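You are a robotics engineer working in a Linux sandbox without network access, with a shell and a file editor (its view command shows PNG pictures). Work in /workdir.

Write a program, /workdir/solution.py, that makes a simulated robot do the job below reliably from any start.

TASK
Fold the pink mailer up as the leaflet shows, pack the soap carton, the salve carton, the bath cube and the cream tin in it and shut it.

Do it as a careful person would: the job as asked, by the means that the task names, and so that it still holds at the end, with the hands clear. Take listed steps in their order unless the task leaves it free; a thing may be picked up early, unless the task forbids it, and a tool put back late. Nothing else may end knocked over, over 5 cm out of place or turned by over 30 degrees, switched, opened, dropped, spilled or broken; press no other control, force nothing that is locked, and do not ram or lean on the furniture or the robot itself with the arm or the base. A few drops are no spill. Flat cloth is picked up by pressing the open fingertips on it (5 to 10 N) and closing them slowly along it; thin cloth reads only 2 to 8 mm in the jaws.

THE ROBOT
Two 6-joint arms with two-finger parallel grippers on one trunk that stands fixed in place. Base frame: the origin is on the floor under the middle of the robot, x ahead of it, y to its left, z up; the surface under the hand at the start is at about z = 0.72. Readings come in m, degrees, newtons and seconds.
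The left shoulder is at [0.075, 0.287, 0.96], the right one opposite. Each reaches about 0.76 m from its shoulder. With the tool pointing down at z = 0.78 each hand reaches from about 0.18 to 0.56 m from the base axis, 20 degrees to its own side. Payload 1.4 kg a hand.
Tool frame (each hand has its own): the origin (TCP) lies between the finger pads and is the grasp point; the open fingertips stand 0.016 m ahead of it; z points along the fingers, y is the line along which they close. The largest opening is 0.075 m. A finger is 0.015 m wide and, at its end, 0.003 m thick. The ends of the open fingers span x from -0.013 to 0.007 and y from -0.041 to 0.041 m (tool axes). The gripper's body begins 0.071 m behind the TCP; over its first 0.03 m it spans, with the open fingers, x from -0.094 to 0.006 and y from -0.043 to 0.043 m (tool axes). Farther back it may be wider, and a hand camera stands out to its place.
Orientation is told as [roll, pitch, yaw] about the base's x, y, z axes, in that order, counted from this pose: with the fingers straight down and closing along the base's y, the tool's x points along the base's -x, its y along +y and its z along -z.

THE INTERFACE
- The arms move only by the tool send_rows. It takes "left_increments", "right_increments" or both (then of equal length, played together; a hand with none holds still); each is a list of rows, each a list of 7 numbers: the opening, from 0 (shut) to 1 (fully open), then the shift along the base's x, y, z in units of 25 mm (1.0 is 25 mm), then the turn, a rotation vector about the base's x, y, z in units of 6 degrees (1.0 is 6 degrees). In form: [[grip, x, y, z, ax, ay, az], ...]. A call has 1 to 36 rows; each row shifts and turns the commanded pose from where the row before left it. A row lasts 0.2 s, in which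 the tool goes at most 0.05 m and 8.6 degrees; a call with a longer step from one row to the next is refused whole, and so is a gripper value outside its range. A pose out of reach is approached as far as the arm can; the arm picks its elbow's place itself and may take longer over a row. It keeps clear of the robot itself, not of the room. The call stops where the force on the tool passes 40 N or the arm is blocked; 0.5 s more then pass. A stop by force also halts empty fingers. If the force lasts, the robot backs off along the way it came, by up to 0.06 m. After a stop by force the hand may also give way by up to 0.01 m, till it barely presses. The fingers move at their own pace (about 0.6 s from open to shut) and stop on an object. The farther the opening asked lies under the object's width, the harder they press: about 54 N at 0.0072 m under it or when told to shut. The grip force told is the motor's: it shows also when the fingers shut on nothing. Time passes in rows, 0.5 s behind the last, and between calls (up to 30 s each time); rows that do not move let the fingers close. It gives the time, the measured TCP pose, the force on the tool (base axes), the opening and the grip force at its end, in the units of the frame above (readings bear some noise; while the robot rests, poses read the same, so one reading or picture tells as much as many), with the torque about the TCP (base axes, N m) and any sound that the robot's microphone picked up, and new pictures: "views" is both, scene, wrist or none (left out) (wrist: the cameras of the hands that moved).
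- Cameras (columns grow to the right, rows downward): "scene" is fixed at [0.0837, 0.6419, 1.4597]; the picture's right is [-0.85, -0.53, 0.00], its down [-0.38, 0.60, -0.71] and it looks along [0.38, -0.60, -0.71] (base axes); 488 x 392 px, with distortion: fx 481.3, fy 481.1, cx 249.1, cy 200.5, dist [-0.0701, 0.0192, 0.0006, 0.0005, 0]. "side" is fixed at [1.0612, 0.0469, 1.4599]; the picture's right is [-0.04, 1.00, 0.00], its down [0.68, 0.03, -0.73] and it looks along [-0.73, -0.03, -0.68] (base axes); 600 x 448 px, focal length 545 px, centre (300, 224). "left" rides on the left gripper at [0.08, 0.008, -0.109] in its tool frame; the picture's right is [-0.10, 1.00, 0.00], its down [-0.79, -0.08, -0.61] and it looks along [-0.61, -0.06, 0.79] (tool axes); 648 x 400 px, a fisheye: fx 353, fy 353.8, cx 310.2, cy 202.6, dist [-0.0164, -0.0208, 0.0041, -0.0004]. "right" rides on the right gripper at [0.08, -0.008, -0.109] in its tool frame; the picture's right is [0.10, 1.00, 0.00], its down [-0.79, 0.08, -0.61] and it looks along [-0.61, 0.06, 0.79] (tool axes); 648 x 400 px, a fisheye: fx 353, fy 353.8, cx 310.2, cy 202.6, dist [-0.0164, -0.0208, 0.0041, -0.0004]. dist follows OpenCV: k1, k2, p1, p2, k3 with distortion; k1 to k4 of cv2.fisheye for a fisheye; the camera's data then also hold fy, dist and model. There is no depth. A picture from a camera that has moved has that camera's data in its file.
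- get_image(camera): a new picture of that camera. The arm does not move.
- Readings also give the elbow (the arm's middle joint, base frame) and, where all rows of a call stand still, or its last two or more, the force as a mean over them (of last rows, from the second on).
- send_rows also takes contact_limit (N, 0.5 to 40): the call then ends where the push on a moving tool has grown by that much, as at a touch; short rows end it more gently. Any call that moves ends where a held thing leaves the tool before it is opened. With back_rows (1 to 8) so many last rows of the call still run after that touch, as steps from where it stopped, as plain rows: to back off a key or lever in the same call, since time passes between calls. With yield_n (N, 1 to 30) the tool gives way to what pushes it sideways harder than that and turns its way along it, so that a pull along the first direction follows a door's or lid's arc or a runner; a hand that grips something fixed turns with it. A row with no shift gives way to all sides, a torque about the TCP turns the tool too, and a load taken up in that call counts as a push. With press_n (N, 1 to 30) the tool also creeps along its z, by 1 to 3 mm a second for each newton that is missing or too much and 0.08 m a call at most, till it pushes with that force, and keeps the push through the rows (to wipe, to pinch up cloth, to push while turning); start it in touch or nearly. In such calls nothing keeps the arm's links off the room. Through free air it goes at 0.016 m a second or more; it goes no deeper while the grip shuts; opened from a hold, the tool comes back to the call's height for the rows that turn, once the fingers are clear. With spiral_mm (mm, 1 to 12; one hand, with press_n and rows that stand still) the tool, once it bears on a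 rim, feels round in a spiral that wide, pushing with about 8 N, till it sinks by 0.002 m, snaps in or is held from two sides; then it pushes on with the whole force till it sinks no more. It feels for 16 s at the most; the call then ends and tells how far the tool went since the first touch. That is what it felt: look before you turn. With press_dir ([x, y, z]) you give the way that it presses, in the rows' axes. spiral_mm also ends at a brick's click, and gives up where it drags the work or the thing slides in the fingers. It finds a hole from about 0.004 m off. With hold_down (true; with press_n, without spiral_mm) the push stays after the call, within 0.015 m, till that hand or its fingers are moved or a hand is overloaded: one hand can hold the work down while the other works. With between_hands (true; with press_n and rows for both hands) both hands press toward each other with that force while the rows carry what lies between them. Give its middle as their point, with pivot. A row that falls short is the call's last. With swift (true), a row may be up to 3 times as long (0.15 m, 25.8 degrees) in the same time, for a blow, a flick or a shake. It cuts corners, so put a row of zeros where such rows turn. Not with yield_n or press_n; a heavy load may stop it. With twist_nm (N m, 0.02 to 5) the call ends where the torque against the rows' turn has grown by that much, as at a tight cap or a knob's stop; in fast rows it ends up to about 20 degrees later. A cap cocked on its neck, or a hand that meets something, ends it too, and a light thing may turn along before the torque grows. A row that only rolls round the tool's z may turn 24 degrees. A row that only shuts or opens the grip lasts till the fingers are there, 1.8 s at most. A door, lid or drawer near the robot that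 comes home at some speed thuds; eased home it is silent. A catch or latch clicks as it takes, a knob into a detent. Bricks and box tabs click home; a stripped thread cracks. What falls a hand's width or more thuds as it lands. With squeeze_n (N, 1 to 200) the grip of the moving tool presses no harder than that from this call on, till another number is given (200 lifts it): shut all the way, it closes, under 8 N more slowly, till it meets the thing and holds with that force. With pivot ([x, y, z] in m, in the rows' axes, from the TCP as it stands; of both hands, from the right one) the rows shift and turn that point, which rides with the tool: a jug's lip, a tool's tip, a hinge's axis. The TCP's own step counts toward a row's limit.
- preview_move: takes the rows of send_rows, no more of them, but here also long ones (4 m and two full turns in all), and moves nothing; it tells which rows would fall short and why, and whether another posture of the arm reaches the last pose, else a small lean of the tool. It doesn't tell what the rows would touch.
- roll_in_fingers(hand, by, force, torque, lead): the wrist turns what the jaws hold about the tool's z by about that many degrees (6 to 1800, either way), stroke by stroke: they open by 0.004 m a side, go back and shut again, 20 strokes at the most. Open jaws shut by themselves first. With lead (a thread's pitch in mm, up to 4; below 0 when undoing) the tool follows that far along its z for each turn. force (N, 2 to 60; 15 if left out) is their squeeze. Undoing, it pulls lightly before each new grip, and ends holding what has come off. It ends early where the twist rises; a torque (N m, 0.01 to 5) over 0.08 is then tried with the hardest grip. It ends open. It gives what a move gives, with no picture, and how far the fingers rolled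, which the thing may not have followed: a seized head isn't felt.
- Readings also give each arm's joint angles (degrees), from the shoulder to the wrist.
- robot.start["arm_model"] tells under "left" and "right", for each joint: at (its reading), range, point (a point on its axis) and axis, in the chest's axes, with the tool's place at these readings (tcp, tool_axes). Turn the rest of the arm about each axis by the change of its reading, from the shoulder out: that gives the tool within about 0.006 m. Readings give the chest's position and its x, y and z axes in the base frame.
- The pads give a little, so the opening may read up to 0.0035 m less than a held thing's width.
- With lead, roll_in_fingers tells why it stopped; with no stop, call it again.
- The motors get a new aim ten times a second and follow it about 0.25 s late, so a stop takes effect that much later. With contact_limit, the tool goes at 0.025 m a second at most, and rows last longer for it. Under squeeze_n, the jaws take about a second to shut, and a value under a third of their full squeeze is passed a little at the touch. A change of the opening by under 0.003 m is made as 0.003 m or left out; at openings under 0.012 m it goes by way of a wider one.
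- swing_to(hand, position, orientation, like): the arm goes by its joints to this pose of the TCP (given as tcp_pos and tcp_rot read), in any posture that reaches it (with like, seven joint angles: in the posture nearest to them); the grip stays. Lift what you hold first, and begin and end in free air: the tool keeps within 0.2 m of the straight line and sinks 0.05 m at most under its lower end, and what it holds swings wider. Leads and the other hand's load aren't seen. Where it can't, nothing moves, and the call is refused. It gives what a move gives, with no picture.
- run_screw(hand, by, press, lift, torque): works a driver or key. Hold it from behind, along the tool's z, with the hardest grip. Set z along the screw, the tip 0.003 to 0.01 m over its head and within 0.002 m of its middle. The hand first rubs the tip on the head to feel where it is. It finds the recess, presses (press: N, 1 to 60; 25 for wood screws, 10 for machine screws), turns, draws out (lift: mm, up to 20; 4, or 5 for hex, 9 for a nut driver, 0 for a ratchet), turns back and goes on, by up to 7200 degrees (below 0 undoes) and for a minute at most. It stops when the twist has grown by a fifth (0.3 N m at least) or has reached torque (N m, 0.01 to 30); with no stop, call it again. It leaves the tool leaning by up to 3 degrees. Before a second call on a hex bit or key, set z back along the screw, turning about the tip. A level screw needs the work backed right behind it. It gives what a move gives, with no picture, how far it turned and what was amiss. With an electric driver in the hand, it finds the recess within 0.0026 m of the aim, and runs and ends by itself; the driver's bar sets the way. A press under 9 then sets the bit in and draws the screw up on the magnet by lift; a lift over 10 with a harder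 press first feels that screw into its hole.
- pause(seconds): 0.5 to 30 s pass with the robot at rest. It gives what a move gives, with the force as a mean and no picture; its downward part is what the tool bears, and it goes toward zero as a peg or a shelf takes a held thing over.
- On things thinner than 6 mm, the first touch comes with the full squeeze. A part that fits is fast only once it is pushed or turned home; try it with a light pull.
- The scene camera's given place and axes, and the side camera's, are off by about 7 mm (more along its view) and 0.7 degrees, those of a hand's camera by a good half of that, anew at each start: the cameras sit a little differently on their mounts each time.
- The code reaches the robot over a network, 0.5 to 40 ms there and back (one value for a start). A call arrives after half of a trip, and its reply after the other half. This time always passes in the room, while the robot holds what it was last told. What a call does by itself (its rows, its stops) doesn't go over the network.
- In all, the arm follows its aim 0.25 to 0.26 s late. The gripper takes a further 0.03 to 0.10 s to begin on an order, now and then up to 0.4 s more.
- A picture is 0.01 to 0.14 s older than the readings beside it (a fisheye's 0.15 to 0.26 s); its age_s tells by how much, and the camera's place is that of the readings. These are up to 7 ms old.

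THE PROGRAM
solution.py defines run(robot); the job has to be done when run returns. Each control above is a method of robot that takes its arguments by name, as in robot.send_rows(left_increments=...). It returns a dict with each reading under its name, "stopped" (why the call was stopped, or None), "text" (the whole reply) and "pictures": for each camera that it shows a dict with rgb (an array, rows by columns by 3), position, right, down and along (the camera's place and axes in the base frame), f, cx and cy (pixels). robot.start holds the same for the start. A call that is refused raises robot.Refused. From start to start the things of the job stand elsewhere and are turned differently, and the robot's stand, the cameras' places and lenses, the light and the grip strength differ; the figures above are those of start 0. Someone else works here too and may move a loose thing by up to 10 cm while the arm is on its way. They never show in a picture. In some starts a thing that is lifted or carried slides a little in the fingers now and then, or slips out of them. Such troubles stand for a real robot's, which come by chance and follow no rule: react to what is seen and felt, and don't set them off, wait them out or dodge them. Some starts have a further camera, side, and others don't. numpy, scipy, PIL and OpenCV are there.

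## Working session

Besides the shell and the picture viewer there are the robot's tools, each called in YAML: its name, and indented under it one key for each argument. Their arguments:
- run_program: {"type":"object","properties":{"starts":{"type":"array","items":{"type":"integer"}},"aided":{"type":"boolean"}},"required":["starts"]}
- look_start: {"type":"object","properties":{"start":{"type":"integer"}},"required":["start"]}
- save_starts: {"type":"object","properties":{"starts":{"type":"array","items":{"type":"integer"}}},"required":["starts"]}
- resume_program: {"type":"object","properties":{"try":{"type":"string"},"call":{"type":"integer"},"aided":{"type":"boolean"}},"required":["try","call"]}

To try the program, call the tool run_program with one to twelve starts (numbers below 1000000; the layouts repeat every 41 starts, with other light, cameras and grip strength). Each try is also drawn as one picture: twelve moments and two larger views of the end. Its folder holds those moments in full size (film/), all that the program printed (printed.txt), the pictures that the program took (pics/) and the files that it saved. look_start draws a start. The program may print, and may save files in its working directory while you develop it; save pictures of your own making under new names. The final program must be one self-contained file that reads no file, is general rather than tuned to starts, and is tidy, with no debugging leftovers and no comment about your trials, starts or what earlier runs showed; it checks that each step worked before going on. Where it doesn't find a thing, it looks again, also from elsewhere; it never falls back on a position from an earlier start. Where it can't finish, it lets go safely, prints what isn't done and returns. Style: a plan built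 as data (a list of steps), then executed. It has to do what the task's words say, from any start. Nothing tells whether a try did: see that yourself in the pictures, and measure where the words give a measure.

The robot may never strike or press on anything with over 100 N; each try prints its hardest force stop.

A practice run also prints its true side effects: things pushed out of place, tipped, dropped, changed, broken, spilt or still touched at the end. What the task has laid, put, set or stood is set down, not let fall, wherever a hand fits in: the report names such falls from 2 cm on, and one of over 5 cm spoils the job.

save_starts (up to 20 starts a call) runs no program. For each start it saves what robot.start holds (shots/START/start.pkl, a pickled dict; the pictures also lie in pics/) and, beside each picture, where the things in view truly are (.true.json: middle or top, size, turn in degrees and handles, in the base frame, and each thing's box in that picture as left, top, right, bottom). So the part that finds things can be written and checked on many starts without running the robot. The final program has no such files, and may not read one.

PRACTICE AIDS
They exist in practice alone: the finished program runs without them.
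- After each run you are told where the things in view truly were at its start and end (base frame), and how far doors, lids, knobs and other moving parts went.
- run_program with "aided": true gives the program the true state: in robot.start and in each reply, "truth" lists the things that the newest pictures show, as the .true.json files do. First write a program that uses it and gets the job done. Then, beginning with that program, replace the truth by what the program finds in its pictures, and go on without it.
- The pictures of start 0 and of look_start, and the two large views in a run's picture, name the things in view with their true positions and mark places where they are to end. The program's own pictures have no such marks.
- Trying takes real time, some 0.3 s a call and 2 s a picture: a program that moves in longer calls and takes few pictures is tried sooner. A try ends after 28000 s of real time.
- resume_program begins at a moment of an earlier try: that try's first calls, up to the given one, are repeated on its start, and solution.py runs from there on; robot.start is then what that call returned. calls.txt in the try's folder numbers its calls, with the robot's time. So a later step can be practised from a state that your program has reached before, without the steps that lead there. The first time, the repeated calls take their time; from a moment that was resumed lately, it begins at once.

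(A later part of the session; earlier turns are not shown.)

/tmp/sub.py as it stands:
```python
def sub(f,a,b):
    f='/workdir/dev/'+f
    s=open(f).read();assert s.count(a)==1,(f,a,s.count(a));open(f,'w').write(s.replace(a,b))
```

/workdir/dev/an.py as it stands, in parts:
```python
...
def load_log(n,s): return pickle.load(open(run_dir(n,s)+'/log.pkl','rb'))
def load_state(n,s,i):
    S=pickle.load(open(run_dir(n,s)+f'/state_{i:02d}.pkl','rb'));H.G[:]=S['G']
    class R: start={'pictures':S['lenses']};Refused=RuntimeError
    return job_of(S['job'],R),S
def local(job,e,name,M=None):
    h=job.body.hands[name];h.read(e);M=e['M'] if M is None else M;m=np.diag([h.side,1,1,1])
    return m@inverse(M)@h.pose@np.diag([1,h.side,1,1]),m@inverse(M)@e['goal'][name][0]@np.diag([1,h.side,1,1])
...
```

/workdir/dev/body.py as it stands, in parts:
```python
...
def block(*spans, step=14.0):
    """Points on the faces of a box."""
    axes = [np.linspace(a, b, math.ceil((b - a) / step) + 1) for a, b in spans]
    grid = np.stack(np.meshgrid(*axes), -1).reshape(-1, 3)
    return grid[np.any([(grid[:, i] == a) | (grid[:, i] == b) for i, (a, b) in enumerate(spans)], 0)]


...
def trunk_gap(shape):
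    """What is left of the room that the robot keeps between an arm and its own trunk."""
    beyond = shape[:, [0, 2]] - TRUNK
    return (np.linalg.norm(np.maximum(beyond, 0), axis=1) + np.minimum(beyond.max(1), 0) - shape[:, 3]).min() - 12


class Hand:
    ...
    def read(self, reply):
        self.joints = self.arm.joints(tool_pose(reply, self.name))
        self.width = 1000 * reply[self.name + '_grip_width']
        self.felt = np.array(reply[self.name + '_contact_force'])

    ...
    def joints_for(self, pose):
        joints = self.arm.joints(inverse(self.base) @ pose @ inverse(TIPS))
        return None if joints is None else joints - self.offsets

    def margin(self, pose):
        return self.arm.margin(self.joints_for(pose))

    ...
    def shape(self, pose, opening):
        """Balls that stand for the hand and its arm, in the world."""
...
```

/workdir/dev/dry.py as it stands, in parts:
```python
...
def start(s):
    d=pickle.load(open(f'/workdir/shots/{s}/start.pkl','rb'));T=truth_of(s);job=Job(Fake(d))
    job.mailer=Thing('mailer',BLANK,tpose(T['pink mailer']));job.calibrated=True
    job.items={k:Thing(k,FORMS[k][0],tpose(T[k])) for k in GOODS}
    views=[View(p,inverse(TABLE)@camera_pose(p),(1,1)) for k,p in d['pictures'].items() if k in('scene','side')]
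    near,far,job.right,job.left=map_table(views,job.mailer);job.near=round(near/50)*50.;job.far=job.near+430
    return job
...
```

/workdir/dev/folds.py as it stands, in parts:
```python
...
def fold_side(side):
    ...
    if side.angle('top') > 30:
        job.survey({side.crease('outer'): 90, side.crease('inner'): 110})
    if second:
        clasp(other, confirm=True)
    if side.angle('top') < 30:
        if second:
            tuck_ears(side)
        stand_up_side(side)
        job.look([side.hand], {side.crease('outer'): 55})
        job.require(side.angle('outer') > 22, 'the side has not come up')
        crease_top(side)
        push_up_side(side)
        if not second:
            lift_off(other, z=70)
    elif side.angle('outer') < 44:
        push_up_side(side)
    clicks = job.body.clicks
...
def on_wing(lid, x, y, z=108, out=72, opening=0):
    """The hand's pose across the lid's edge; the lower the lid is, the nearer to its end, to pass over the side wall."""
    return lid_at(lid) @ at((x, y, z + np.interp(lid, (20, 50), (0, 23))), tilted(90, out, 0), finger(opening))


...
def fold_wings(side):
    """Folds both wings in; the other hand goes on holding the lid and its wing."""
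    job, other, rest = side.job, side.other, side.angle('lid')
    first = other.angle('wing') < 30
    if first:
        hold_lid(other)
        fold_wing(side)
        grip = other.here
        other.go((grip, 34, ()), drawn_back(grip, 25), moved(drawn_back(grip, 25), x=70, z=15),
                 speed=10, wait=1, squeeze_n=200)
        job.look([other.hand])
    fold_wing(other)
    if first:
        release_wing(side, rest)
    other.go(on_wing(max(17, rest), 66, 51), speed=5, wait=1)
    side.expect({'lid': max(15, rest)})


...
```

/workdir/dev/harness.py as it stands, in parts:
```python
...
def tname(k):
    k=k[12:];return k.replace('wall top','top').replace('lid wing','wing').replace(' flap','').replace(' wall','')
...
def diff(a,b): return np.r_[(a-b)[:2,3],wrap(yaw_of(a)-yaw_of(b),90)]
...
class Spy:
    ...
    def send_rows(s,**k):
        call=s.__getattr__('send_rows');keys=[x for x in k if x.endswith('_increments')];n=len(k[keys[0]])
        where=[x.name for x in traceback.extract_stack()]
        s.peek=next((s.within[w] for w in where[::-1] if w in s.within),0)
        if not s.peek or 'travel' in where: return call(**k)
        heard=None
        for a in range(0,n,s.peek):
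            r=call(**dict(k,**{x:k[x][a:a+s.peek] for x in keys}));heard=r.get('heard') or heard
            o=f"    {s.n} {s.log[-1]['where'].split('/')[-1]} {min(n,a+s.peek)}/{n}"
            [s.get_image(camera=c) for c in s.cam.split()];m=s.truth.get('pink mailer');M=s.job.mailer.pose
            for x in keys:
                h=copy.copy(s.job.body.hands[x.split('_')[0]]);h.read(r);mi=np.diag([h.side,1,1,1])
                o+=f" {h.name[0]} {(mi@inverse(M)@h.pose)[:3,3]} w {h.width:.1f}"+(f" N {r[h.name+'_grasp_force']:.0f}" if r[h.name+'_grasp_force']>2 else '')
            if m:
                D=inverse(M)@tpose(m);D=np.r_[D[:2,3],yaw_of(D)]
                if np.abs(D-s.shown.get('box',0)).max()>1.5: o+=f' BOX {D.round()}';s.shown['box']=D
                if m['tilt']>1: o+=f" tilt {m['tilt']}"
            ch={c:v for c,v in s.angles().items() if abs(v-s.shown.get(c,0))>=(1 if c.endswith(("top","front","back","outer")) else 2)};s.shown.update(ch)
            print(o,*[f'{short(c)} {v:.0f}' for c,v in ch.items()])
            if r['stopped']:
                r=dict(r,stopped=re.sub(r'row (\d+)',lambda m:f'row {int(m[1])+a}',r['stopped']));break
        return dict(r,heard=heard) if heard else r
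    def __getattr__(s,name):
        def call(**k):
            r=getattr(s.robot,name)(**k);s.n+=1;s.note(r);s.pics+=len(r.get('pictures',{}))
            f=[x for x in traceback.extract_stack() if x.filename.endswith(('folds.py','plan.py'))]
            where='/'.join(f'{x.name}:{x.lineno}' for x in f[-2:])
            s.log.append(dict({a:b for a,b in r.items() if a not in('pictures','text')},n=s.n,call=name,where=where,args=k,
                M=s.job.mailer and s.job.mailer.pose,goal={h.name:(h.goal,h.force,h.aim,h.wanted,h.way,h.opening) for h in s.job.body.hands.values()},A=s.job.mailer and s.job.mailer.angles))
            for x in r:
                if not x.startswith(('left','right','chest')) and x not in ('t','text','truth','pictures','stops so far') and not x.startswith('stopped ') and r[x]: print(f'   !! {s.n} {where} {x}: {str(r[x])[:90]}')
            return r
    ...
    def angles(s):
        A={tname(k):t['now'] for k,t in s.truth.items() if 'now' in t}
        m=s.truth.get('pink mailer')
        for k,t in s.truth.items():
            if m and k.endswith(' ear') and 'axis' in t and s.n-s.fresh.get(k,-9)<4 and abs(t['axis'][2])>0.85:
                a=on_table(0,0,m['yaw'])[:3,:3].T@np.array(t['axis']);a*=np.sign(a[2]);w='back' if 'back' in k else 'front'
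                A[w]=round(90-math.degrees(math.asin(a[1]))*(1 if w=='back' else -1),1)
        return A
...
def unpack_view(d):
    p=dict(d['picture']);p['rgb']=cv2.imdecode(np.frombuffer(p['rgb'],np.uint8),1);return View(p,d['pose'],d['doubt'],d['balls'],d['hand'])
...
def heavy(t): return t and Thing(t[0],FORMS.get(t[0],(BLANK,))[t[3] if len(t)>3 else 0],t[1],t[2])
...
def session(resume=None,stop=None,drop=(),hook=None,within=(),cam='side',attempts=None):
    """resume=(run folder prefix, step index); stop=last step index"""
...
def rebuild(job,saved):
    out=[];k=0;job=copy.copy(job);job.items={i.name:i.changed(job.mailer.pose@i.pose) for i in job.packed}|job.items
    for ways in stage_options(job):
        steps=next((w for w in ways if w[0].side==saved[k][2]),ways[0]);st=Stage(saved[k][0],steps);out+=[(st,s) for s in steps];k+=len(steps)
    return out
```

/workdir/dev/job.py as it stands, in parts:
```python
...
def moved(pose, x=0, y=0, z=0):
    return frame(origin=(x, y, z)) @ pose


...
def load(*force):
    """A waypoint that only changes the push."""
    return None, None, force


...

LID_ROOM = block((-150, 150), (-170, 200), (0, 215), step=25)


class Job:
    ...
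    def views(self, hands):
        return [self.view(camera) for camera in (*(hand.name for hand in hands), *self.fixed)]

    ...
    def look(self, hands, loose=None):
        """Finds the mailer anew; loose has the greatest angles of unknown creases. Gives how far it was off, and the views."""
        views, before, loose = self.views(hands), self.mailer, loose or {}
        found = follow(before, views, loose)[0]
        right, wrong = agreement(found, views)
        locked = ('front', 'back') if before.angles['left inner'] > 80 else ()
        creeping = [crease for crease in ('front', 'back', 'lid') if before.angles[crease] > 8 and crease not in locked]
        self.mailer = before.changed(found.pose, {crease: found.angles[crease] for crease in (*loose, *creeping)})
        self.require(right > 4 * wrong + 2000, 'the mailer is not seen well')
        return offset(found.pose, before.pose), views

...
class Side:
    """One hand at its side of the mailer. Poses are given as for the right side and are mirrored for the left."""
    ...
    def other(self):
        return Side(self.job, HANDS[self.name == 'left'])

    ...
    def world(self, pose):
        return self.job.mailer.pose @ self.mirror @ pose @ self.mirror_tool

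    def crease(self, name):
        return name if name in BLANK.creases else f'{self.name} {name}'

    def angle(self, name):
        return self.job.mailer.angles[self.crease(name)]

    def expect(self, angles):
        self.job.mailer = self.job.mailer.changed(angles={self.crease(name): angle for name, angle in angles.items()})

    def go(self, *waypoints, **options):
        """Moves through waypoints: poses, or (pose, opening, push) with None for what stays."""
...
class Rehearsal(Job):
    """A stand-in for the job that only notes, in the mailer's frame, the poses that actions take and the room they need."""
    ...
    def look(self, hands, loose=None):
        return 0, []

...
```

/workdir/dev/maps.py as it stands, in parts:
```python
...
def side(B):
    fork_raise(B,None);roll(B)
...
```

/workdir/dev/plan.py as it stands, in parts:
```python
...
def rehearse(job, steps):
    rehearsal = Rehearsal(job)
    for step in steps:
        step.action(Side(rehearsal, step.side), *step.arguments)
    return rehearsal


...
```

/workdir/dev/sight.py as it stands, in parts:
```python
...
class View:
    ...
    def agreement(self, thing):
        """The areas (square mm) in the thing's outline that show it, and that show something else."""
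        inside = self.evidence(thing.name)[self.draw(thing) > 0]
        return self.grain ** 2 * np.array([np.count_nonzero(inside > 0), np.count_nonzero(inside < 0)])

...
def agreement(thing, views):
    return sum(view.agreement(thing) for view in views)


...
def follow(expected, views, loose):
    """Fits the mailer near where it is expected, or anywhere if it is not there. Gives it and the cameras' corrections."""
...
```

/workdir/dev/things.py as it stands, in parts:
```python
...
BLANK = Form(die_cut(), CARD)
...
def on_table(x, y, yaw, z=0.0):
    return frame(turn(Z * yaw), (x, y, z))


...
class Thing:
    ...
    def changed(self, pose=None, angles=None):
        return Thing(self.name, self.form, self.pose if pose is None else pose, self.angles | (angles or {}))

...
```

```bash
cd /workdir/dev; cat sight.py
```

```text
from things import *

# ---------------------------------------------------------------- seeing
# Colours are told by red = log(R / G), blue = log(B / G) and the brightest channel;
# for the goods, the camera's cast is first taken out by means of the green mat.

COLOURS = {
    'mailer': (lambda r, b, light: (r > 0.11) & (b > -0.1 - 0.15 * r) & (b < 0.1) & (light > np.where(r > 0.33, 48, 75)), (1, -1, 0)),
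    'mat': (lambda r, b, light: (r < -0.04) & (b < -0.06) & (b > -0.31) & (light > 30), None),
    'soap carton': (lambda r, b, light: (r < 0.03) & (r > -0.3) & (b < -0.33) & (light > 50), (0.6, 0.6, -1)),
    'salve carton': (lambda r, b, light: (r > 0.03) & (b < -0.3 - 0.7 * r) & (light > 80), (1, 0, -0.8)),
    'bath cube': (lambda r, b, light: (r > 0.05) & (b > 0.09) & (light > np.where((r > 0.2) & (b > 0.12), 20, 60)), (0.3, -1, 0.8)),
    'cream tin': (lambda r, b, light: (r < 0.02) & (b > 0.05) & (light > 70), (0, -0.4, 1)),
}
GOODS = tuple(COLOURS)[2:]
MAT_TINT = (-0.14, -0.19)


class View:
    """A picture, its camera's pose in the world and how well that is known (mm, degrees)."""

    def __init__(self, picture, pose, doubt, balls=(), hand=None):
        self.picture, self.pose, self.doubt, self.hand, self.screen = picture, pose, doubt, hand, None
        self.grain = 1.25 * max(pose[2, 3], 150) / picture['f']
        self.rgb = picture['rgb'].astype(np.float32)
        soft = cv2.GaussianBlur(self.rgb, (0, 0), 0.8)
        logs, light = np.log(soft + 6), soft.max(-1)
        tint = np.stack([logs[..., 0] - logs[..., 1], logs[..., 2] - logs[..., 1]])
        self.masks = {name: COLOURS[name][0](*tint, light) for name in ('mailer', 'mat')}
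        mat = self.masks['mat'] & (light > 60)
        if mat.sum() > 3000:
            tint -= (np.median(tint[:, mat], axis=1) - MAT_TINT)[:, None, None]
        self.masks.update({name: COLOURS[name][0](*tint, light) for name in GOODS})
        robot = (light < 85).astype(np.uint8)
        for *centre, radius in balls:
            far = np.linalg.norm(centre - pose[:3, 3])
            if (centre - pose[:3, 3]) @ pose[:3, 2] > 0.4 * far:
                cv2.circle(robot, self.pixels(centre).astype(int).tolist(), int(picture['f'] * (radius + 14) / far), 1, -1)
        self.robot, self.glare, self.known = robot > 0, soft.min(-1) > 200, {}

    def corrected(self, by):
        view = copy.copy(self)
        view.pose = shifted(self.pose, by)
        return view

    def pixels(self, points):
        return project(self.picture, self.pose, points)

    def evidence(self, name):
        """1 where a thing shows, -1 where it does not, 0 where something may hide it."""
        if name not in self.known:
            hidden = self.robot & ~self.masks['mat'] | np.any([self.masks[other] for other in GOODS], 0)
            if name in GOODS:
                hidden |= self.glare | (self.screen is not None and self.draw(self.screen, backs=True) > 0)
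            self.known[name] = np.where(self.masks[name], 1, np.where(hidden, 0, -1)).astype(np.float32)
        return self.known[name]

    def draw(self, thing, backs=False):
        """The thing's silhouette; with backs, only of the panels that turn their outside to the camera."""
        mask = np.zeros(self.rgb.shape[:2], np.uint8)
        form, poses = thing.form, thing.part_poses
        corners = np.round(16 * self.pixels(thing.place(form.loops, form.loop_part))).astype(np.int32)
        for (part, _), loop in zip(form.faces, np.split(corners, form.loop_ends)):
            if not backs or (self.pose - poses[part])[:3, 3] @ poses[part, :3, 2] < 0:
                cv2.fillPoly(mask, [loop], 255, shift=4)
        return mask

    def agreement(self, thing):
        """The areas (square mm) in the thing's outline that show it, and that show something else."""
        inside = self.evidence(thing.name)[self.draw(thing) > 0]
        return self.grain ** 2 * np.array([np.count_nonzero(inside > 0), np.count_nonzero(inside < 0)])

    def match_edges(self, thing, reach):
        """The rim points on the thing's outline, its normals there, and the pixels where the picture has that edge."""
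        form = thing.form
        rim = thing.place(form.rim, form.rim_part)
        spots = self.pixels(rim)
        along = unit(self.pixels(thing.place(form.rim + form.along, form.rim_part)) - spots)
        normals = np.c_[along[:, 1], -along[:, 0]]
        ahead, behind, far_ahead, far_behind = sample(
            self.draw(thing), spots + np.array([1.5, -1.5, 4, -4])[:, None, None] * normals, 128)
        normals[ahead > behind] *= -1
        twins = self.pixels(thing.place(form.rim + np.outer(form.across, Z), form.rim_part))
        keep = np.flatnonzero((np.minimum(ahead, behind) < 60) & (np.maximum(ahead, behind) > 200)
                              & (np.minimum(far_ahead, far_behind) < 30) & (((twins - spots) * normals).sum(1) <= 0))
        if not len(keep):
            return keep, rim[keep], normals[keep], spots[keep]
        steps = np.arange(-reach - 3, reach + 3.1, 0.5)
        line = spots[keep, None] + steps[:, None] * normals[keep, None]
        signal = sample(self.rgb @ np.array(COLOURS[thing.name][1], np.float32), line)
        shows = sample(self.evidence(thing.name), line)
        drop = np.where((shows[:, :-12] > 0.5) & (shows[:, 12:] < -0.5), signal[:, 4:-8] - signal[:, 8:-4], 0)
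        steps, rows = steps[6:-6], np.arange(len(keep))
        best = (np.minimum(drop, 0.2 * drop + 24) / (1 + (steps / reach) ** 2)).argmax(1)
        window = np.clip(best[:, None] + np.arange(-3, 4), 0, len(steps) - 1)
        weights = np.maximum(drop[rows[:, None], window] - 0.5 * drop[rows, best][:, None], 0) + 1e-9
        found = spots[keep] + ((weights * steps[window]).sum(1) / weights.sum(1))[:, None] * normals[keep]
        strong = drop[rows, best] > 10
        return keep[strong], rim[keep[strong]], normals[keep[strong]], found[strong]

    def equations(self, thing, reach):
        """How far the outline is off at each edge point, and how that changes with the thing and with the camera."""
        reach = max(3, round(reach / self.grain))
        index, points, normals, found = self.match_edges(thing, reach)
        spots, form = self.pixels(points), thing.form
        slope = np.stack([((self.pixels(points + 0.1 * axis) - spots) * normals).sum(1) / 0.1 for axis in (X, Y, Z)], 1)

        def turning(centre):
            return np.radians(np.cross(points - centre, slope))

        columns = [slope[:, 0], slope[:, 1], turning(thing.pose[:3, 3])[:, 2]]
        for number, crease in enumerate(form.creases):
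            (_, point, axis, _), pose = form.parts[crease], thing.part_poses[number + 1]
            columns.append(turning(carry(pose, (*point, CARD / 2))) @ pose[:3, :3] @ axis
                           * form.carries[form.rim_part[index], number])
        misses = ((found - spots) * normals).sum(1)
        weights = 0.7 / np.sqrt(1 + (5 * misses / reach) ** 2) / max(1.0, reach / 8)
        return (weights[:, None] * np.stack(columns, 1), -weights[:, None] * np.c_[slope, turning(self.pose[:3, 3])],
                weights * misses)


def shifted(pose, six):
    """A pose moved along and turned about the world's axes, round its own origin."""
    return frame(turn(six[3:]) @ pose[:3, :3], pose[:3, 3] + six[:3])


def fit(thing, views, doubt, reaches):
    """Fits a thing's outline to the pictures, within the doubts on its x, y, yaw and creases and on the cameras.

    Gives the thing, each camera's correction, and the inverse covariance of all that.
    """
    count = len(doubt)
    prior = 1 / np.concatenate([doubt] + [np.repeat(view.doubt, 3) for view in views]) ** 2
    change, now = np.zeros(len(prior)), thing
    for reach in reaches:
        normal, pull = np.diag(prior), -prior * change
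        for number, view in enumerate(views):
            own = np.r_[:count, count + 6 * number:count + 6 * number + 6]
            by_thing, by_camera, misses = view.corrected(change[own[count:]]).equations(now, reach)
            slopes = np.c_[by_thing, by_camera]
            normal[np.ix_(own, own)] += slopes.T @ slopes
            pull[own] += slopes.T @ misses
        change += np.linalg.solve(normal, pull)
        now = thing.changed(shifted(thing.pose, np.r_[change[:2], 0, 0, 0, change[2]]),
                            {name: thing.angles[name] + by for name, by in zip(thing.form.creases, change[3:count])})
    return now, change[count:].reshape(-1, 6), normal


def agreement(thing, views):
    return sum(view.agreement(thing) for view in views)


def merit(thing, views):
    return agreement(thing, views) @ [1, -1] / len(views)


CELL = 5.0
GROUND = np.stack(np.meshgrid(np.arange(100, 900, CELL), np.arange(-650, 650, CELL), indexing='ij'), -1)


def from_above(views, image, height):
    """Each view's image laid out on the level plane at that height."""
    plane = np.dstack([GROUND, np.full(GROUND.shape[:2], height)])
    return np.array([sample(image(view), view.pixels(plane)) for view in views])


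def search(thing, views, yaws, allowed=1.0):
    """The thing at the place on the table where the pictures show most of it."""
    local = carry(inverse(thing.pose), thing.points)
    base = thing.pose[2, 3]
    levels = np.round(local[:, 2] / 20) * 20
    layers = {level: from_above(views, lambda view: view.evidence(thing.name), base + level).sum(0)
              for level in np.unique(levels)}
    if thing.name in GOODS:
        layers = {level: layer - 0.7 * cv2.blur(layer, (19, 19)) for level, layer in layers.items()}
    half, best = int(np.hypot(*local[:, :2].T).max() / CELL) + 1, []
    for yaw in yaws:
        cells = np.round(carry(on_table(0, 0, yaw), local)[:, :2] / CELL).astype(int) + half
        score = 0
        for level, layer in layers.items():
            kernel = np.zeros((2 * half + 1, 2 * half + 1), np.float32)
            np.add.at(kernel, tuple(cells[levels == level].T), 1)
            score = score + cv2.filter2D(layer, -1, kernel, borderType=cv2.BORDER_CONSTANT)
        score = np.where(allowed, score, -1e9)
        best.append((score.max(), yaw, *GROUND[np.unravel_index(score.argmax(), score.shape)]))
    _, yaw, x, y = max(best)
    return thing.changed(on_table(x, y, yaw, base))


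def near(point, radius):
    return np.linalg.norm(GROUND - point[:2], axis=-1) < radius


def try_angles(thing, views, loose):
    """The thing with the loose creases bent, up to their limits, as suits the pictures best; in doubt they stay."""
    for crease, most in loose.items():
        options = [thing] + [thing.changed(angles={crease: angle}) for angle in range(-10, min(most, 130) + 1, 10)]
        thing = max(options, key=lambda option: merit(option, views) - 60 * (option is not options[0])
                    - abs(option.angles[crease] - options[0].angles[crease]))
    return thing


def follow(expected, views, loose):
    """Fits the mailer near where it is expected, or anywhere if it is not there. Gives it and the cameras' corrections."""
    doubt = [12, 12, 5] + [25 if crease in loose else 3 for crease in BLANK.creases]

    def settle(guess, rounds):
        guess = fit(guess, views, np.minimum(doubt, 12), (20, 14, 10))[0]
        for _ in range(rounds):
            guess = try_angles(guess, views, loose)
        guess = guess.changed(angles={name: angle for name, angle in expected.angles.items() if name not in loose})
        return fit(guess, views, doubt, (14, 10, 7, 5, 4, 3, 3))[:2]

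    found = settle(expected, 0)
    if loose:
        tried = settle(expected, 1)
        found = tried if merit(tried[0], views) > merit(found[0], views) + 30 else found
    right, wrong = agreement(found[0], views)
    if wrong > 0.06 * right:
        yaws = yaw_of(expected.pose) + np.arange(-60, 61, 5)
        guesses = search(expected, views, yaws, near(expected.pose[:3, 3], 150)), try_angles(expected, views, loose)
        best = max((settle(guess, 2) for guess in guesses), key=lambda result: merit(result[0], views))
        if merit(best[0], views) > merit(found[0], views) + 0.02 * right / len(views):
            return best
    return found


# Each item's forms: as it should lie, and fallen on its side.
FORMS = {
    'soap carton': (solid(62, 42, 20), solid(62, 20, 42)),
    'salve carton': (solid(68, 22, 20),),
    'bath cube': (solid(36, 36, 22), solid(36, 22, 36)),
    'cream tin': (solid(44, 0, 19), solid(40, 19, 42)),
}


def find_item(name, forms, views, allowed):
    """The item, in that of its forms which suits, where the pictures show it within that part of the table; or None."""
    found = []
    for form in forms:
        item = search(Thing(name, form, np.eye(4)), views, range(0, form.period, 15), allowed)
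        item, corrections, _ = fit(item, views, [10, 10, 15 if form.period > 15 else 0.01], (10, 7, 5, 4, 3, 3))
        areas = np.array([view.corrected(by).agreement(item) for view, by in zip(views, corrections)])
        shown = (areas[:, 0] > 250) & (areas[:, 0] > areas[:, 1])
        missed = (areas[:, 1] > 500) & (areas[:, 1] > 4 * areas[:, 0])
        if shown.sum() > missed.sum():
            found.append((areas.sum(0) @ [1, -1] * (1.1 if form is FORMS[name][0] else 1), item))
    return max(found, key=lambda option: option[0])[1] if found else None


def map_table(views, blank):
    """The mat's near edge, where the free room behind the blank ends, and the mat's right and left edge."""
    mat = from_above(views, lambda view: view.masks['mat'].astype(np.float32), 0).sum(0) > 0.5
    free = mat.astype(np.uint8)
    for x, y in np.round((blank.points[:, :2] - GROUND[0, 0]) / CELL).astype(int):
        cv2.circle(free, (int(y), int(x)), 3, 1, -1)
    labels = cv2.connectedComponents(cv2.morphologyEx(free, cv2.MORPH_OPEN, np.ones((5, 5))))[1]
    row, column = np.round((blank.pose[:2, 3] - GROUND[0, 0]) / CELL).astype(int)
    free = labels == labels[row, column]
    xs, ys, mat = GROUND[:, 0, 0], GROUND[0, :, 1], mat & free
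    begins = np.percentile(xs[mat.argmax(0)][mat.any(0)], 30)
    right, left = ys[mat.sum(0) > 20][[0, -1]]
    free = cv2.morphologyEx(free.astype(np.uint8), cv2.MORPH_CLOSE, np.ones((15, 15)))
    free[-1] = 0
    ends = xs[row + free[row:].argmin(0)][np.abs(ys - blank.pose[1, 3]) < 160]
    return begins, np.percentile(ends, 25), right, left
```

```bash
cd /workdir/dev; cat > /tmp/t.py <<'E'
from an import *
job,S=load_state(122,6,12)
plan=rebuild(job,S['plan'])
import traceback
mv=Rehearsal.move
def move(s,paths,**o):
    n=len(s.poses);r=mv(s,paths,**o)
    f=[x for x in traceback.extract_stack() if x.filename.endswith('folds.py')][-1]
    s.__dict__.setdefault('tags',[]);s.tags+=[f'{f.name}:{f.lineno}']*(len(s.poses)-n)
Rehearsal.move=move
for lid in (5,55,62):
  job.mailer=job.mailer.changed(angles={'lid':lid})
  R=rehearse(job,[plan[12][1]])
  for st in ((414,-31,-94),(410,-7,-95),(418,-46,-83)):
    M=on_table(*st);o=[]
    for (h,l,op),t in zip(R.poses,R.tags):
        p=M@l;m=h.margin(p)
        g=trunk_gap(h.shape(p,op))/1.5 if m>-50 and h.joints_for(p) is not None else 99
        o.append((round(min(m,g),1),'m' if m<g else 'g',h.name[0],t))
    print(lid,st,sorted(o)[:4])
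E
python3 - < /tmp/t.py
```

```text
5 (414, -31, -94) [(np.float64(10.2), 'm', 'l', 'lead_tuck_in:461'), (np.float64(11.4), 'm', 'r', 'fold_tuck:409'), (np.float64(12.2), 'm', 'l', 'lead_tuck_in:462'), (np.float64(12.2), 'm', 'l', 'shut_lid:488')]
5 (410, -7, -95) [(np.float64(-4.0), 'm', 'l', 'lead_tuck_in:461'), (np.float64(5.5), 'm', 'r', 'fold_tuck:409'), (np.float64(9.6), 'm', 'r', 'fold_tuck:410'), (np.float64(12.5), 'm', 'l', 'lead_tuck_in:462')]
5 (418, -46, -83) [(np.float64(-6.4), 'm', 'r', 'fold_wing:371'), (np.float64(-3.8), 'm', 'r', 'release_wing:380'), (np.float64(-0.7), 'm', 'r', 'fold_wing:373'), (np.float64(-0.7), 'm', 'r', 'fold_wing:373')]
55 (414, -31, -94) [(np.float64(-7.2), 'm', 'r', 'fold_wing:373'), (np.float64(-7.2), 'm', 'r', 'fold_wing:373'), (np.float64(-7.2), 'm', 'r', 'fold_wing:373'), (np.float64(-6.9), 'm', 'r', 'fold_wing:373')]
55 (410, -7, -95) [(np.float64(-22.2), 'm', 'l', 'lead_tuck_in:461'), (np.float64(-12.4), 'm', 'r', 'fold_wing:373'), (np.float64(-12.4), 'm', 'r', 'fold_wing:373'), (np.float64(-12.4), 'm', 'r', 'fold_wing:373')]
55 (418, -46, -83) [(np.float64(-33.2), 'm', 'r', 'fold_wing:371'), (np.float64(-23.2), 'm', 'r', 'release_wing:380'), (np.float64(-16.1), 'm', 'r', 'fold_wing:373'), (np.float64(-16.1), 'm', 'r', 'fold_wing:373')]
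62 (414, -31, -94) [(np.float64(-20.0), 'm', 'r', 'fold_wing:373'), (np.float64(-20.0), 'm', 'r', 'fold_wing:373'), (np.float64(-20.0), 'm', 'r', 'fold_wing:373'), (np.float64(-19.3), 'm', 'r', 'fold_wing:373')]
62 (410, -7, -95) [(np.float64(-24.2), 'm', 'l', 'lead_tuck_in:461'), (np.float64(-24.2), 'm', 'r', 'fold_wing:373'), (np.float64(-24.2), 'm', 'r', 'fold_wing:373'), (np.float64(-24.2), 'm', 'r', 'fold_wing:373')]
62 (418, -46, -83) [(np.float64(-38.3), 'm', 'r', 'fold_wing:371'), (np.float64(-24.2), 'm', 'r', 'release_wing:380'), (np.float64(-21.9), 'm', 'l', 'release_wing:380'), (np.float64(-21.7), 'm', 'l', 'fold_wing:373')]
```

```bash
cd /workdir/dev; sed -n 459,463p folds.py; cat kin.py | sed -n 1,67p | grep -n "def margin" -A8; cat > /tmp/t.py <<'E'
from an import *
job,S=load_state(122,6,12)
L=Side(job,'left')
for lid in (5,17,40,55):
  for st in ((414,-31,-94),(410,-7,-95),(418,-46,-83),(425,-20,-90)):
    job.mailer=job.mailer.changed(on_table(*st));o=[]
    p=on_wing(lid,130,42)
    for d in ((0,0,0),(50,0,20),(35,15,20),(35,25,5),(30,30,-10),(50,20,0)):
        o.append(round(L.hand.margin(L.world(moved(p,*d)))))
    print(lid,st,o,L.hand.joints_for(L.world(moved(p,50,0,20))))
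E
python3 - < /tmp/t.py
```

```text
    side.expect({'tuck': 116})
    release_wing(other, rest)
    other.go(moved(other.here, x=50, z=20))
    other.approach(at((45, 78, 48), BACKSTOP), 0)
    other.go(at((-2, 70, 40), BACKSTOP), at((-4, 61, 40), BACKSTOP), speed=6)
57:    def margin(self, joints):
58-        """How many degrees the joints keep from their limits, or steps of 2 mm the arm from its full length."""
59-        if joints is None:
60-            return -90.0
61-        spare = sum(self.lengths[:2]) * (1 - math.cos(math.radians(joints[2] - self.zero[2]) / 2))
62-        return min(*(joints - self.limits[:, 0]), *(self.limits[:, 1] - joints), spare / 2)
63-
64-
65-def tool_pose(reading, hand):
5 (414, -31, -94) [16, 12, 16, 16, 16, 13] [  -2.4   45.2   89.    58.4   18.2 -106. ]
5 (410, -7, -95) [16, 0, 6, 7, 9, 1] [  -5.6   49.2   82.8   72.2   19.6 -118.1]
5 (418, -46, -83) [22, 17, 18, 18, 19, 17] [ -0.9  27.5 122.2   6.2  19.5 -67.3]
5 (425, -20, -90) [16, 16, 16, 16, 16, 16] [ -4.5  41.5  95.6  49.8  17.9 -99.9]
17 (414, -31, -94) [16, 10, 15, 15, 15, 11] [  -2.9   38.5  103.3   40.9   17.  -108.1]
17 (410, -7, -95) [15, -5, 3, 4, 7, -3] [  -6.4   42.6   96.6   57.6   17.8 -122.8]
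17 (418, -46, -83) [25, 19, 20, 20, 21, 19] [ -0.3  24.  133.8 -13.4  21.  -67.8]
17 (425, -20, -90) [17, 15, 15, 15, 16, 15] [  -4.8   35.1  109.5   31.4   17.  -101.1]
40 (414, -31, -94) [17, 7, 13, 13, 14, 8] [  -4.1   29.4  127.9    5.5   14.1 -111.2]
40 (410, -7, -95) [13, -15, -2, -1, 3, -12] [  -8.4   33.4  119.3   31.4   13.5 -133.1]
40 (418, -46, -83) [17, 22, 25, 24, 25, 22] [  1.3  24.7 153.2 -53.6  24.4 -70.7]
40 (425, -20, -90) [19, 13, 14, 14, 15, 13] [  -5.7   27.1  133.8   -6.7   15.  -102.4]
55 (414, -31, -94) [17, 7, 12, 12, 13, 9] [  -5.    31.7  140.9  -24.9   11.9 -110.9]
55 (410, -7, -95) [12, -22, -4, -2, 3, -17] [  -9.9   33.4  130.8   12.3   10.  -140.2]
55 (418, -46, -83) [-10, 1, 2, 1, -1, 1] [  2.6  39.1 160.7 -87.   26.6 -74.3]
55 (425, -20, -90) [15, 11, 14, 14, 15, 12] [  -6.3   31.8  146.1  -39.5   13.5 -101.3]
```

```bash
cd /workdir/dev; cat > /tmp/t.py <<'E'
from an import *
import re
for d in sorted(glob.glob('/workdir/runs/12[0-2]_start*')):
    n,s=map(int,re.findall(r'(\d+)_start(\d+)',d)[0])
    if not os.path.exists(d+'/state_12.pkl'): continue
    job,S=load_state(n,s,12);L=load_log(n,s)
    for f in sorted(glob.glob(d+'/looks/[0-9]*.pkl')):
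        k=int(os.path.basename(f)[:4])
        if k<=S['n']: continue
        D=pickle.load(open(f,'rb'))
        if D['loose']!={'lid':60}: continue
        e=[x for x in L if x['n']<=k and 'left_tcp_pos' in x][-1]
        p,g=local(job,e,'left',D['after'][1])
        ang=lambda p:math.degrees(math.atan2(54-p[1,3],p[2,3]-59.05))
        T={tname(a):t['now'] for a,t in D['truth'].items() if 'now' in t}
        print(n,s,k,'true',T['lid'],'vision',round(D['after'][2]['lid'],1),'hand',round(ang(p),1),'goal',round(ang(g),1),p[:3,3],'back',round(D['after'][2]['back'],1),len(D['views']))
E
python3 - < /tmp/t.py
```

```text
122 1 503 true 13.9 vision 14.0 hand 16.6 goal 20.2 [ 69.8  39.4 108.1] back 91.1 2
122 10 486 true 13.6 vision 17.5 hand 20.5 goal 21.9 [ 70.7  36.3 106.4] back 88.7 2
122 11 509 true 14.2 vision 14.6 hand 21.3 goal 18.8 [ 70.8  35.9 105.4] back 90.7 2
122 15 566 true 13.8 vision 14.1 hand 19.9 goal 18.9 [ 66.6  37.  105.8] back 91.1 3
122 37 568 true 14.2 vision 16.8 hand 19.4 goal 20.6 [ 63.3  35.4 111.7] back 89.1 3
122 4 555 true 14.1 vision 18.5 hand 16.9 goal 19.2 [ 65.5  38.6 109.6] back 88.0 3
122 6 471 true 13.5 vision 16.9 hand 18.2 goal 17.1 [ 70.4  38.8 105.5] back 89.1 2
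122 8 491 true 13.3 vision 14.0 hand 18.3 goal 18.2 [ 67.   37.7 108.3] back 90.6 2
```

```bash
cd /workdir/dev; cat > /tmp/t.py <<'E'
exec(open('/tmp/sub.py').read())
sub('sight.py','''def follow(expected, views, loose):''','''def follow(expected, views, loose, locked):''')
sub('sight.py','''[25 if crease in loose else 3 for crease in BLANK.creases]''','''[25 if crease in loose else 0.3 if crease in locked else 3 for crease in BLANK.creases]''')
sub('job.py','''        views, before, loose = self.views(hands), self.mailer, loose or {}
        found = follow(before, views, loose)[0]
        right, wrong = agreement(found, views)
        locked = ('front', 'back') if before.angles['left inner'] > 80 else ()
''','''        views, before, loose = self.views(hands), self.mailer, dict(loose or {})
        for name in HANDS:
            if name + ' outer' in loose and before.angles[name + ' top'] < 30:
                loose[name + ' outer'] = SPRUNG_BACK
        locked = ('front', 'back') if before.angles['left inner'] > 80 else ()
        found = follow(before, views, loose, locked)[0]
        right, wrong = agreement(found, views)
''')
sub('job.py','''LID_ROOM = block((-150, 150), (-170, 200), (0, 215), step=25)
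''','''LID_ROOM = block((-150, 150), (-170, 200), (0, 215), step=25)
SPRUNG_BACK = 55  # A side that is not yet rolled in does not stay up any higher.
''')
sub('folds.py','''job.look([side.hand], {side.crease('outer'): 55})''','''job.look([side.hand], {side.crease('outer'): SPRUNG_BACK})''')
sub('folds.py','''other.go(moved(other.here, x=50, z=20))''','''other.go(moved(other.here, x=32, y=28))''')
sub('folds.py','''job, other, rest = side.job, side.other, side.angle('lid')
    first''','''job, other, rest = side.job, side.other, min(55, side.angle('lid'))
    side.expect({'lid': rest})
    first''')
E
python3 - < /tmp/t.py
cat > /tmp/t.py <<'E'
from an import *
import re
for d in sorted(glob.glob('/workdir/runs/122_start*')):
    n,s=map(int,re.findall(r'(\d+)_start(\d+)',d)[0])
    if not os.path.exists(d+'/state_12.pkl'): continue
    job,S=load_state(n,s,12)
    for f in sorted(glob.glob(d+'/looks/[0-9]*.pkl')):
        k=int(os.path.basename(f)[:4])
        if k<=S['n']: continue
        D=pickle.load(open(f,'rb'))
        if D['loose']!={'lid':60}: continue
        T={tname(a):t['now'] for a,t in D['truth'].items() if 'now' in t}
        V=[unpack_view(v) for v in D['views']];b=heavy(D['before']).changed(angles={'front':89.5,'back':90})
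        r=follow(b,V,{'lid':60},('front','back'))[0]
        print(n,s,k,'true',T['lid'],T.get('back'),'vision',round(r.angles['lid'],1),round(r.angles['back'],1),diff(r.pose,D['G']@on_table(*np.array(D['truth']['pink mailer']['centre'][:2])*1000,D['truth']['pink mailer']['yaw'])))
E
python3 - < /tmp/t.py
```

```text
122 1 503 true 13.9 90.0 vision 15.5 90.1 [0.9 0.4 0.6]
122 10 486 true 13.6 91.3 vision 15.7 89.9 [ 2.3 -2.3 -1.2]
122 11 509 true 14.2 91.3 vision 15.5 90.1 [ 0.1 -0.6 -0.5]
122 15 566 true 13.8 91.3 vision 15.3 90.2 [-1.5 -0.9  0.2]
122 37 568 true 14.2 89.9 vision 15.4 90.0 [ 0.6 -2.2 -0.4]
122 4 555 true 14.1 91.3 vision 16.1 89.8 [-0.2 -1.8 -0.3]
122 6 471 true 13.5 90.0 vision 15.5 89.9 [ 0.4 -1.6 -0.1]
122 8 491 true 13.3 91.3 vision 14.8 90.0 [ 0.9 -0.3  0.7]
```

```bash
cd /workdir/dev; python3 dry.py 16; cat > /workdir/solution.py <<'E'
import sys; sys.path.insert(0,'/workdir/dev')
from harness import *
def run(robot):
    odd=int(round(robot.start['left_tcp_pos'][0]*1e4))%2
    session(attempts=3,within=dict(press_tabs=36,gather=36,fold_tuck=36,lead_tuck_in=36,shut_lid=36,fold_wings=0),cam='side',drop=('side',) if odd else ())(robot)
E
```

```text
16 [399. -24. -79.] 300.0 [330. -12. -79.]l [ 382. -105.  -65.]r [414. -27. -94.]l 0 Asa D 1 Acr D 2 D 3 4 5 6 7 8 9 10 11 12 | t 923 n 319 p 191 cpu 45
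```

run_program:
  starts: [16,17,19,20,22,23,25,26,27,28,29,31]
  aided: true

```text
start 16: the program ran to its end; ended at 963 s after 454 calls; force stops 0; side effects: none; picture: runs/123_start16/film.png
truly, at the start (base frame, m): pink mailer middle [0.399, -0.024, 0.721], turned -79.0 degrees; soap carton middle [0.383, 0.334, 0.73], turned -68.0 degrees; pink mailer inside top [0.403, -0.024, 0.723], turned -79.0 degrees; salve carton middle [0.352, -0.287, 0.73], turned -87.0 degrees; bath cube middle [0.458, 0.349, 0.731], turned -79.0 degrees; cream tin middle [0.453, -0.301, 0.729], turned -87.0 degrees; pink mailer right front ear middle [0.342, -0.156, 0.721], turned to -0.0 degrees (shut 90.0, open 0.0); pink mailer right outer wall middle [0.424, -0.149, 0.721], turned to -0.0 degrees (shut 90.0, open 0.0); pink mailer right wall top middle [0.43, -0.181, 0.721], turned to 0.0 degrees (shut 90.0, open 0.0); pink mailer right inner wall middle [0.436, -0.212, 0.721], turned to 0.0 degrees (shut 90.0, open 0.0); pink mailer front wall middle [0.318, -0.04, 0.721], turned to 0.0 degrees (shut 90.0, open 0.0); pink mailer right back ear middle [0.502, -0.125, 0.721], turned to 0.0 degrees (shut 90.0, open 0.0); pink mailer left inner wall middle [0.362, 0.164, 0.721], turned to 0.0 degrees (shut 90.0, open 0.0); pink mailer back wall middle [0.48, -0.008, 0.721], turned to -0.0 degrees (shut 90.0, open 0.0); pink mailer left wall top middle [0.368, 0.133, 0.721], turned to 0.0 degrees (shut 90.0, open 0.0); pink mailer left front ear middle [0.296, 0.076, 0.721], turned to -0.0 degrees (shut 90.0, open 0.0)
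truly, at the end (base frame, m): pink mailer middle [0.413, -0.019, 0.721], turned -93.0 degrees; soap carton middle [0.416, 0.026, 0.733], turned -4.0 degrees; pink mailer inside top [0.417, -0.019, 0.723], turned -93.0 degrees; salve carton middle [0.414, -0.017, 0.733], turned 178.0 degrees; bath cube middle [0.435, -0.057, 0.734], turned -93.0 degrees; cream tin middle [0.491, -0.364, 0.729], turned -87.0 degrees; pink mailer right lid wing middle [0.464, -0.13, 0.833], turned to 0.0 degrees (shut 90.0, open 0.0); pink mailer left lid wing middle [0.474, 0.086, 0.833], turned to 0.1 degrees (shut 90.0, open 0.0); pink mailer left wall top middle [0.417, 0.076, 0.779], turned to 93.3 degrees (shut 90.0, open 0.0); pink mailer right wall top middle [0.408, -0.114, 0.779], turned to 93.1 degrees (shut 90.0, open 0.0); pink mailer left outer wall middle [0.417, 0.079, 0.751], turned to 89.5 degrees (shut 90.0, open 0.0); pink mailer right back ear middle [0.439, -0.115, 0.749], turned to 89.5 degrees (shut 90.0, open 0.0); pink mailer right outer wall middle [0.408, -0.117, 0.751], turned to 89.5 degrees (shut 90.0, open 0.0); pink mailer left inner wall middle [0.417, 0.072, 0.751], turned to 86.0 degrees (shut 90.0, open 0.0); pink mailer right inner wall middle [0.408, -0.11, 0.751], turned to 86.2 degrees (shut 90.0, open 0.0); pink mailer tuck flap middle [0.47, -0.022, 0.91], turned to -0.0 degrees (shut 90.0, open 0.0)
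truly, parts that move: pink mailer right front ear turns from 90 (shut) to 0 (open) degrees: -0 at the start, -34.5 to 161.6 on the way, 89.5 at the end; pink mailer right outer wall turns from 90 (shut) to 0 (open) degrees: -0 at the start, -0.1 to 90.4 on the way, 89.5 at the end; pink mailer right wall top turns from 90 (shut) to 0 (open) degrees: 0 at the start, -0.4 to 98.9 on the way, 93.1 at the end; pink mailer right inner wall turns from 90 (shut) to 0 (open) degrees: 0 at the start, 0 to 107.9 on the way, 86.2 at the end; pink mailer front wall turns from 90 (shut) to 0 (open) degrees: 0 at the start, -0.1 to 139.1 on the way, 89.3 at the end; pink mailer right back ear turns from 90 (shut) to 0 (open) degrees: 0 at the start, -1.2 to 154.4 on the way, 89.5 at the end; pink mailer left inner wall turns from 90 (shut) to 0 (open) degrees: 0 at the start, 0 to 109.7 on the way, 86 at the end; pink mailer back wall turns from 90 (shut) to 0 (open) degrees: -0 at the start, -0 to 138 on the way, 89.3 at the end
raise the back wall: a move was stopped: out of reach
pack the bath cube: the mailer is not seen well
pack the bath cube: the mailer is not seen well
pack the bath cube: the mailer is not seen well
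STOPPED could not pack the bath cube
end [10] call 454 t 954 real 1868 cpu 118 pics 175

start 17: the program ran to its end; ended at 1252 s after 738 calls; force stops 0; side effects: none; picture: runs/123_start17/film.png
truly, at the start (base frame, m): pink mailer middle [0.448, -0.036, 0.721], turned -86.0 degrees; soap carton middle [0.354, 0.265, 0.73], turned -82.0 degrees; pink mailer inside top [0.452, -0.036, 0.723], turned -86.0 degrees; salve carton middle [0.373, -0.376, 0.73], turned -79.0 degrees; bath cube middle [0.466, 0.294, 0.731], turned -97.0 degrees; cream tin middle [0.441, -0.343, 0.729], turned -105.0 degrees; pink mailer right front ear middle [0.376, -0.161, 0.721], turned to -0.0 degrees (shut 90.0, open 0.0); pink mailer right outer wall middle [0.458, -0.164, 0.721], turned to -0.0 degrees (shut 90.0, open 0.0); pink mailer right wall top middle [0.46, -0.196, 0.721], turned to 0.0 degrees (shut 90.0, open 0.0); pink mailer front wall middle [0.365, -0.043, 0.721], turned to 0.0 degrees (shut 90.0, open 0.0); pink mailer right inner wall middle [0.463, -0.228, 0.721], turned to 0.0 degrees (shut 90.0, open 0.0); pink mailer left front ear middle [0.357, 0.076, 0.721], turned to -0.0 degrees (shut 90.0, open 0.0); pink mailer right back ear middle [0.538, -0.148, 0.721], turned to 0.0 degrees (shut 90.0, open 0.0); pink mailer back wall middle [0.531, -0.03, 0.721], turned to -0.0 degrees (shut 90.0, open 0.0); pink mailer left outer wall middle [0.438, 0.091, 0.721], turned to -0.0 degrees (shut 90.0, open 0.0); pink mailer left wall top middle [0.436, 0.123, 0.721], turned to 0.0 degrees (shut 90.0, open 0.0)
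truly, at the end (base frame, m): pink mailer middle [0.45, -0.025, 0.721], turned -86.0 degrees; soap carton middle [0.449, 0.018, 0.733], turned 4.0 degrees; salve carton middle [0.45, -0.021, 0.733], turned 4.0 degrees; cream tin middle [0.425, -0.072, 0.732], turned -9.0 degrees; pink mailer left lid wing middle [0.441, 0.057, 0.794], turned to 103.2 degrees (shut 90.0, open 0.0); pink mailer left wall top middle [0.443, 0.07, 0.779], turned to 93.7 degrees (shut 90.0, open 0.0); pink mailer right lid wing middle [0.454, -0.107, 0.794], turned to 103.1 degrees (shut 90.0, open 0.0); pink mailer right wall top middle [0.457, -0.12, 0.779], turned to 92.6 degrees (shut 90.0, open 0.0); pink mailer left outer wall middle [0.443, 0.073, 0.751], turned to 89.5 degrees (shut 90.0, open 0.0); pink mailer left inner wall middle [0.443, 0.066, 0.751], turned to 85.6 degrees (shut 90.0, open 0.0); pink mailer right outer wall middle [0.458, -0.123, 0.751], turned to 89.5 degrees (shut 90.0, open 0.0); pink mailer tuck flap middle [0.396, -0.029, 0.828], turned to 65.6 degrees (shut 90.0, open 0.0); pink mailer lid middle [0.46, -0.024, 0.81], turned to 52.9 degrees (shut 90.0, open 0.0); pink mailer front wall middle [0.397, -0.029, 0.75], turned to 90.6 degrees (shut 90.0, open 0.0); mailer leaflet middle [0.817, -0.006, 0.853], turned -90.0 degrees
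truly, parts that move: pink mailer right front ear turns from 90 (shut) to 0 (open) degrees: -0 at the start, -1.2 to 163.7 on the way, 89.5 at the end; pink mailer right outer wall turns from 90 (shut) to 0 (open) degrees: -0 at the start, -0.1 to 90.4 on the way, 89.5 at the end; pink mailer right wall top turns from 90 (shut) to 0 (open) degrees: 0 at the start, -0.5 to 95.5 on the way, 92.6 at the end; pink mailer front wall turns from 90 (shut) to 0 (open) degrees: 0 at the start, 0 to 139.5 on the way, 90.6 at the end; pink mailer right inner wall turns from 90 (shut) to 0 (open) degrees: 0 at the start, 0 to 110.8 on the way, 86.7 at the end; pink mailer left front ear turns from 90 (shut) to 0 (open) degrees: -0 at the start, -35.2 to 156.7 on the way, 89.5 at the end; pink mailer right back ear turns from 90 (shut) to 0 (open) degrees: 0 at the start, -29 to 152.6 on the way, 89.5 at the end; pink mailer back wall turns from 90 (shut) to 0 (open) degrees: -0 at the start, -0 to 137.7 on the way, 91.3 at the end
shut the lid: the lid is at 53 degrees
shut the lid: the lid is at 53 degrees
shut the lid: the mailer does not lie where the hands can work on it
STOPPED could not shut the lid
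end [12] call 738 t 1243 real 2662 cpu 147 pics 326

start 19: the program ran to its end; ended at 1376 s after 698 calls; force stops 1, the hardest at 40 N; side effects: soap carton was let fall 4 cm into its place; picture: runs/123_start19/film.png
truly, at the start (base frame, m): pink mailer middle [0.42, 0.094, 0.721], turned -100.0 degrees; soap carton middle [0.343, 0.308, 0.73], turned -110.0 degrees; pink mailer inside top [0.424, 0.093, 0.723], turned -100.0 degrees; salve carton middle [0.367, -0.285, 0.73], turned -81.0 degrees; bath cube middle [0.47, 0.33, 0.731], turned -90.0 degrees; cream tin middle [0.465, -0.279, 0.729], turned -96.0 degrees; pink mailer right inner wall middle [0.388, -0.095, 0.721], turned to 0.0 degrees (shut 90.0, open 0.0); pink mailer right wall top middle [0.393, -0.064, 0.721], turned to 0.0 degrees (shut 90.0, open 0.0); pink mailer right front ear middle [0.32, -0.009, 0.721], turned to -0.0 degrees (shut 90.0, open 0.0); pink mailer right outer wall middle [0.399, -0.032, 0.721], turned to -0.0 degrees (shut 90.0, open 0.0); pink mailer right back ear middle [0.481, -0.036, 0.721], turned to 0.0 degrees (shut 90.0, open 0.0); pink mailer front wall middle [0.338, 0.108, 0.721], turned to 0.0 degrees (shut 90.0, open 0.0); pink mailer right lid wing middle [0.565, -0.04, 0.721], turned to 0.0 degrees (shut 90.0, open 0.0); pink mailer back wall middle [0.502, 0.08, 0.721], turned to -0.0 degrees (shut 90.0, open 0.0); pink mailer lid middle [0.582, 0.067, 0.721], turned to -0.0 degrees (shut 90.0, open 0.0); pink mailer left front ear middle [0.359, 0.225, 0.721], turned to -0.0 degrees (shut 90.0, open 0.0)
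truly, at the end (base frame, m): pink mailer middle [0.41, -0.028, 0.721], turned -91.0 degrees; soap carton middle [0.431, 0.097, 0.73], turned 178.0 degrees; pink mailer right wall top middle [0.409, -0.124, 0.779], turned to 92.6 degrees (shut 90.0, open 0.0); pink mailer left wall top middle [0.411, 0.067, 0.779], turned to 92.8 degrees (shut 90.0, open 0.0); pink mailer right outer wall middle [0.408, -0.127, 0.751], turned to 89.5 degrees (shut 90.0, open 0.0); pink mailer right inner wall middle [0.409, -0.12, 0.751], turned to 86.7 degrees (shut 90.0, open 0.0); pink mailer left outer wall middle [0.411, 0.07, 0.751], turned to 89.5 degrees (shut 90.0, open 0.0); pink mailer left inner wall middle [0.411, 0.063, 0.751], turned to 86.5 degrees (shut 90.0, open 0.0); pink mailer left lid wing middle [0.411, 0.054, 0.757], turned to 103.3 degrees (shut 90.0, open 0.0); pink mailer lid middle [0.41, -0.028, 0.777], turned to 91.2 degrees (shut 90.0, open 0.0); pink mailer front wall middle [0.355, -0.028, 0.75], turned to 89.1 degrees (shut 90.0, open 0.0); pink mailer back wall middle [0.463, -0.029, 0.751], turned to 91.3 degrees (shut 90.0, open 0.0)
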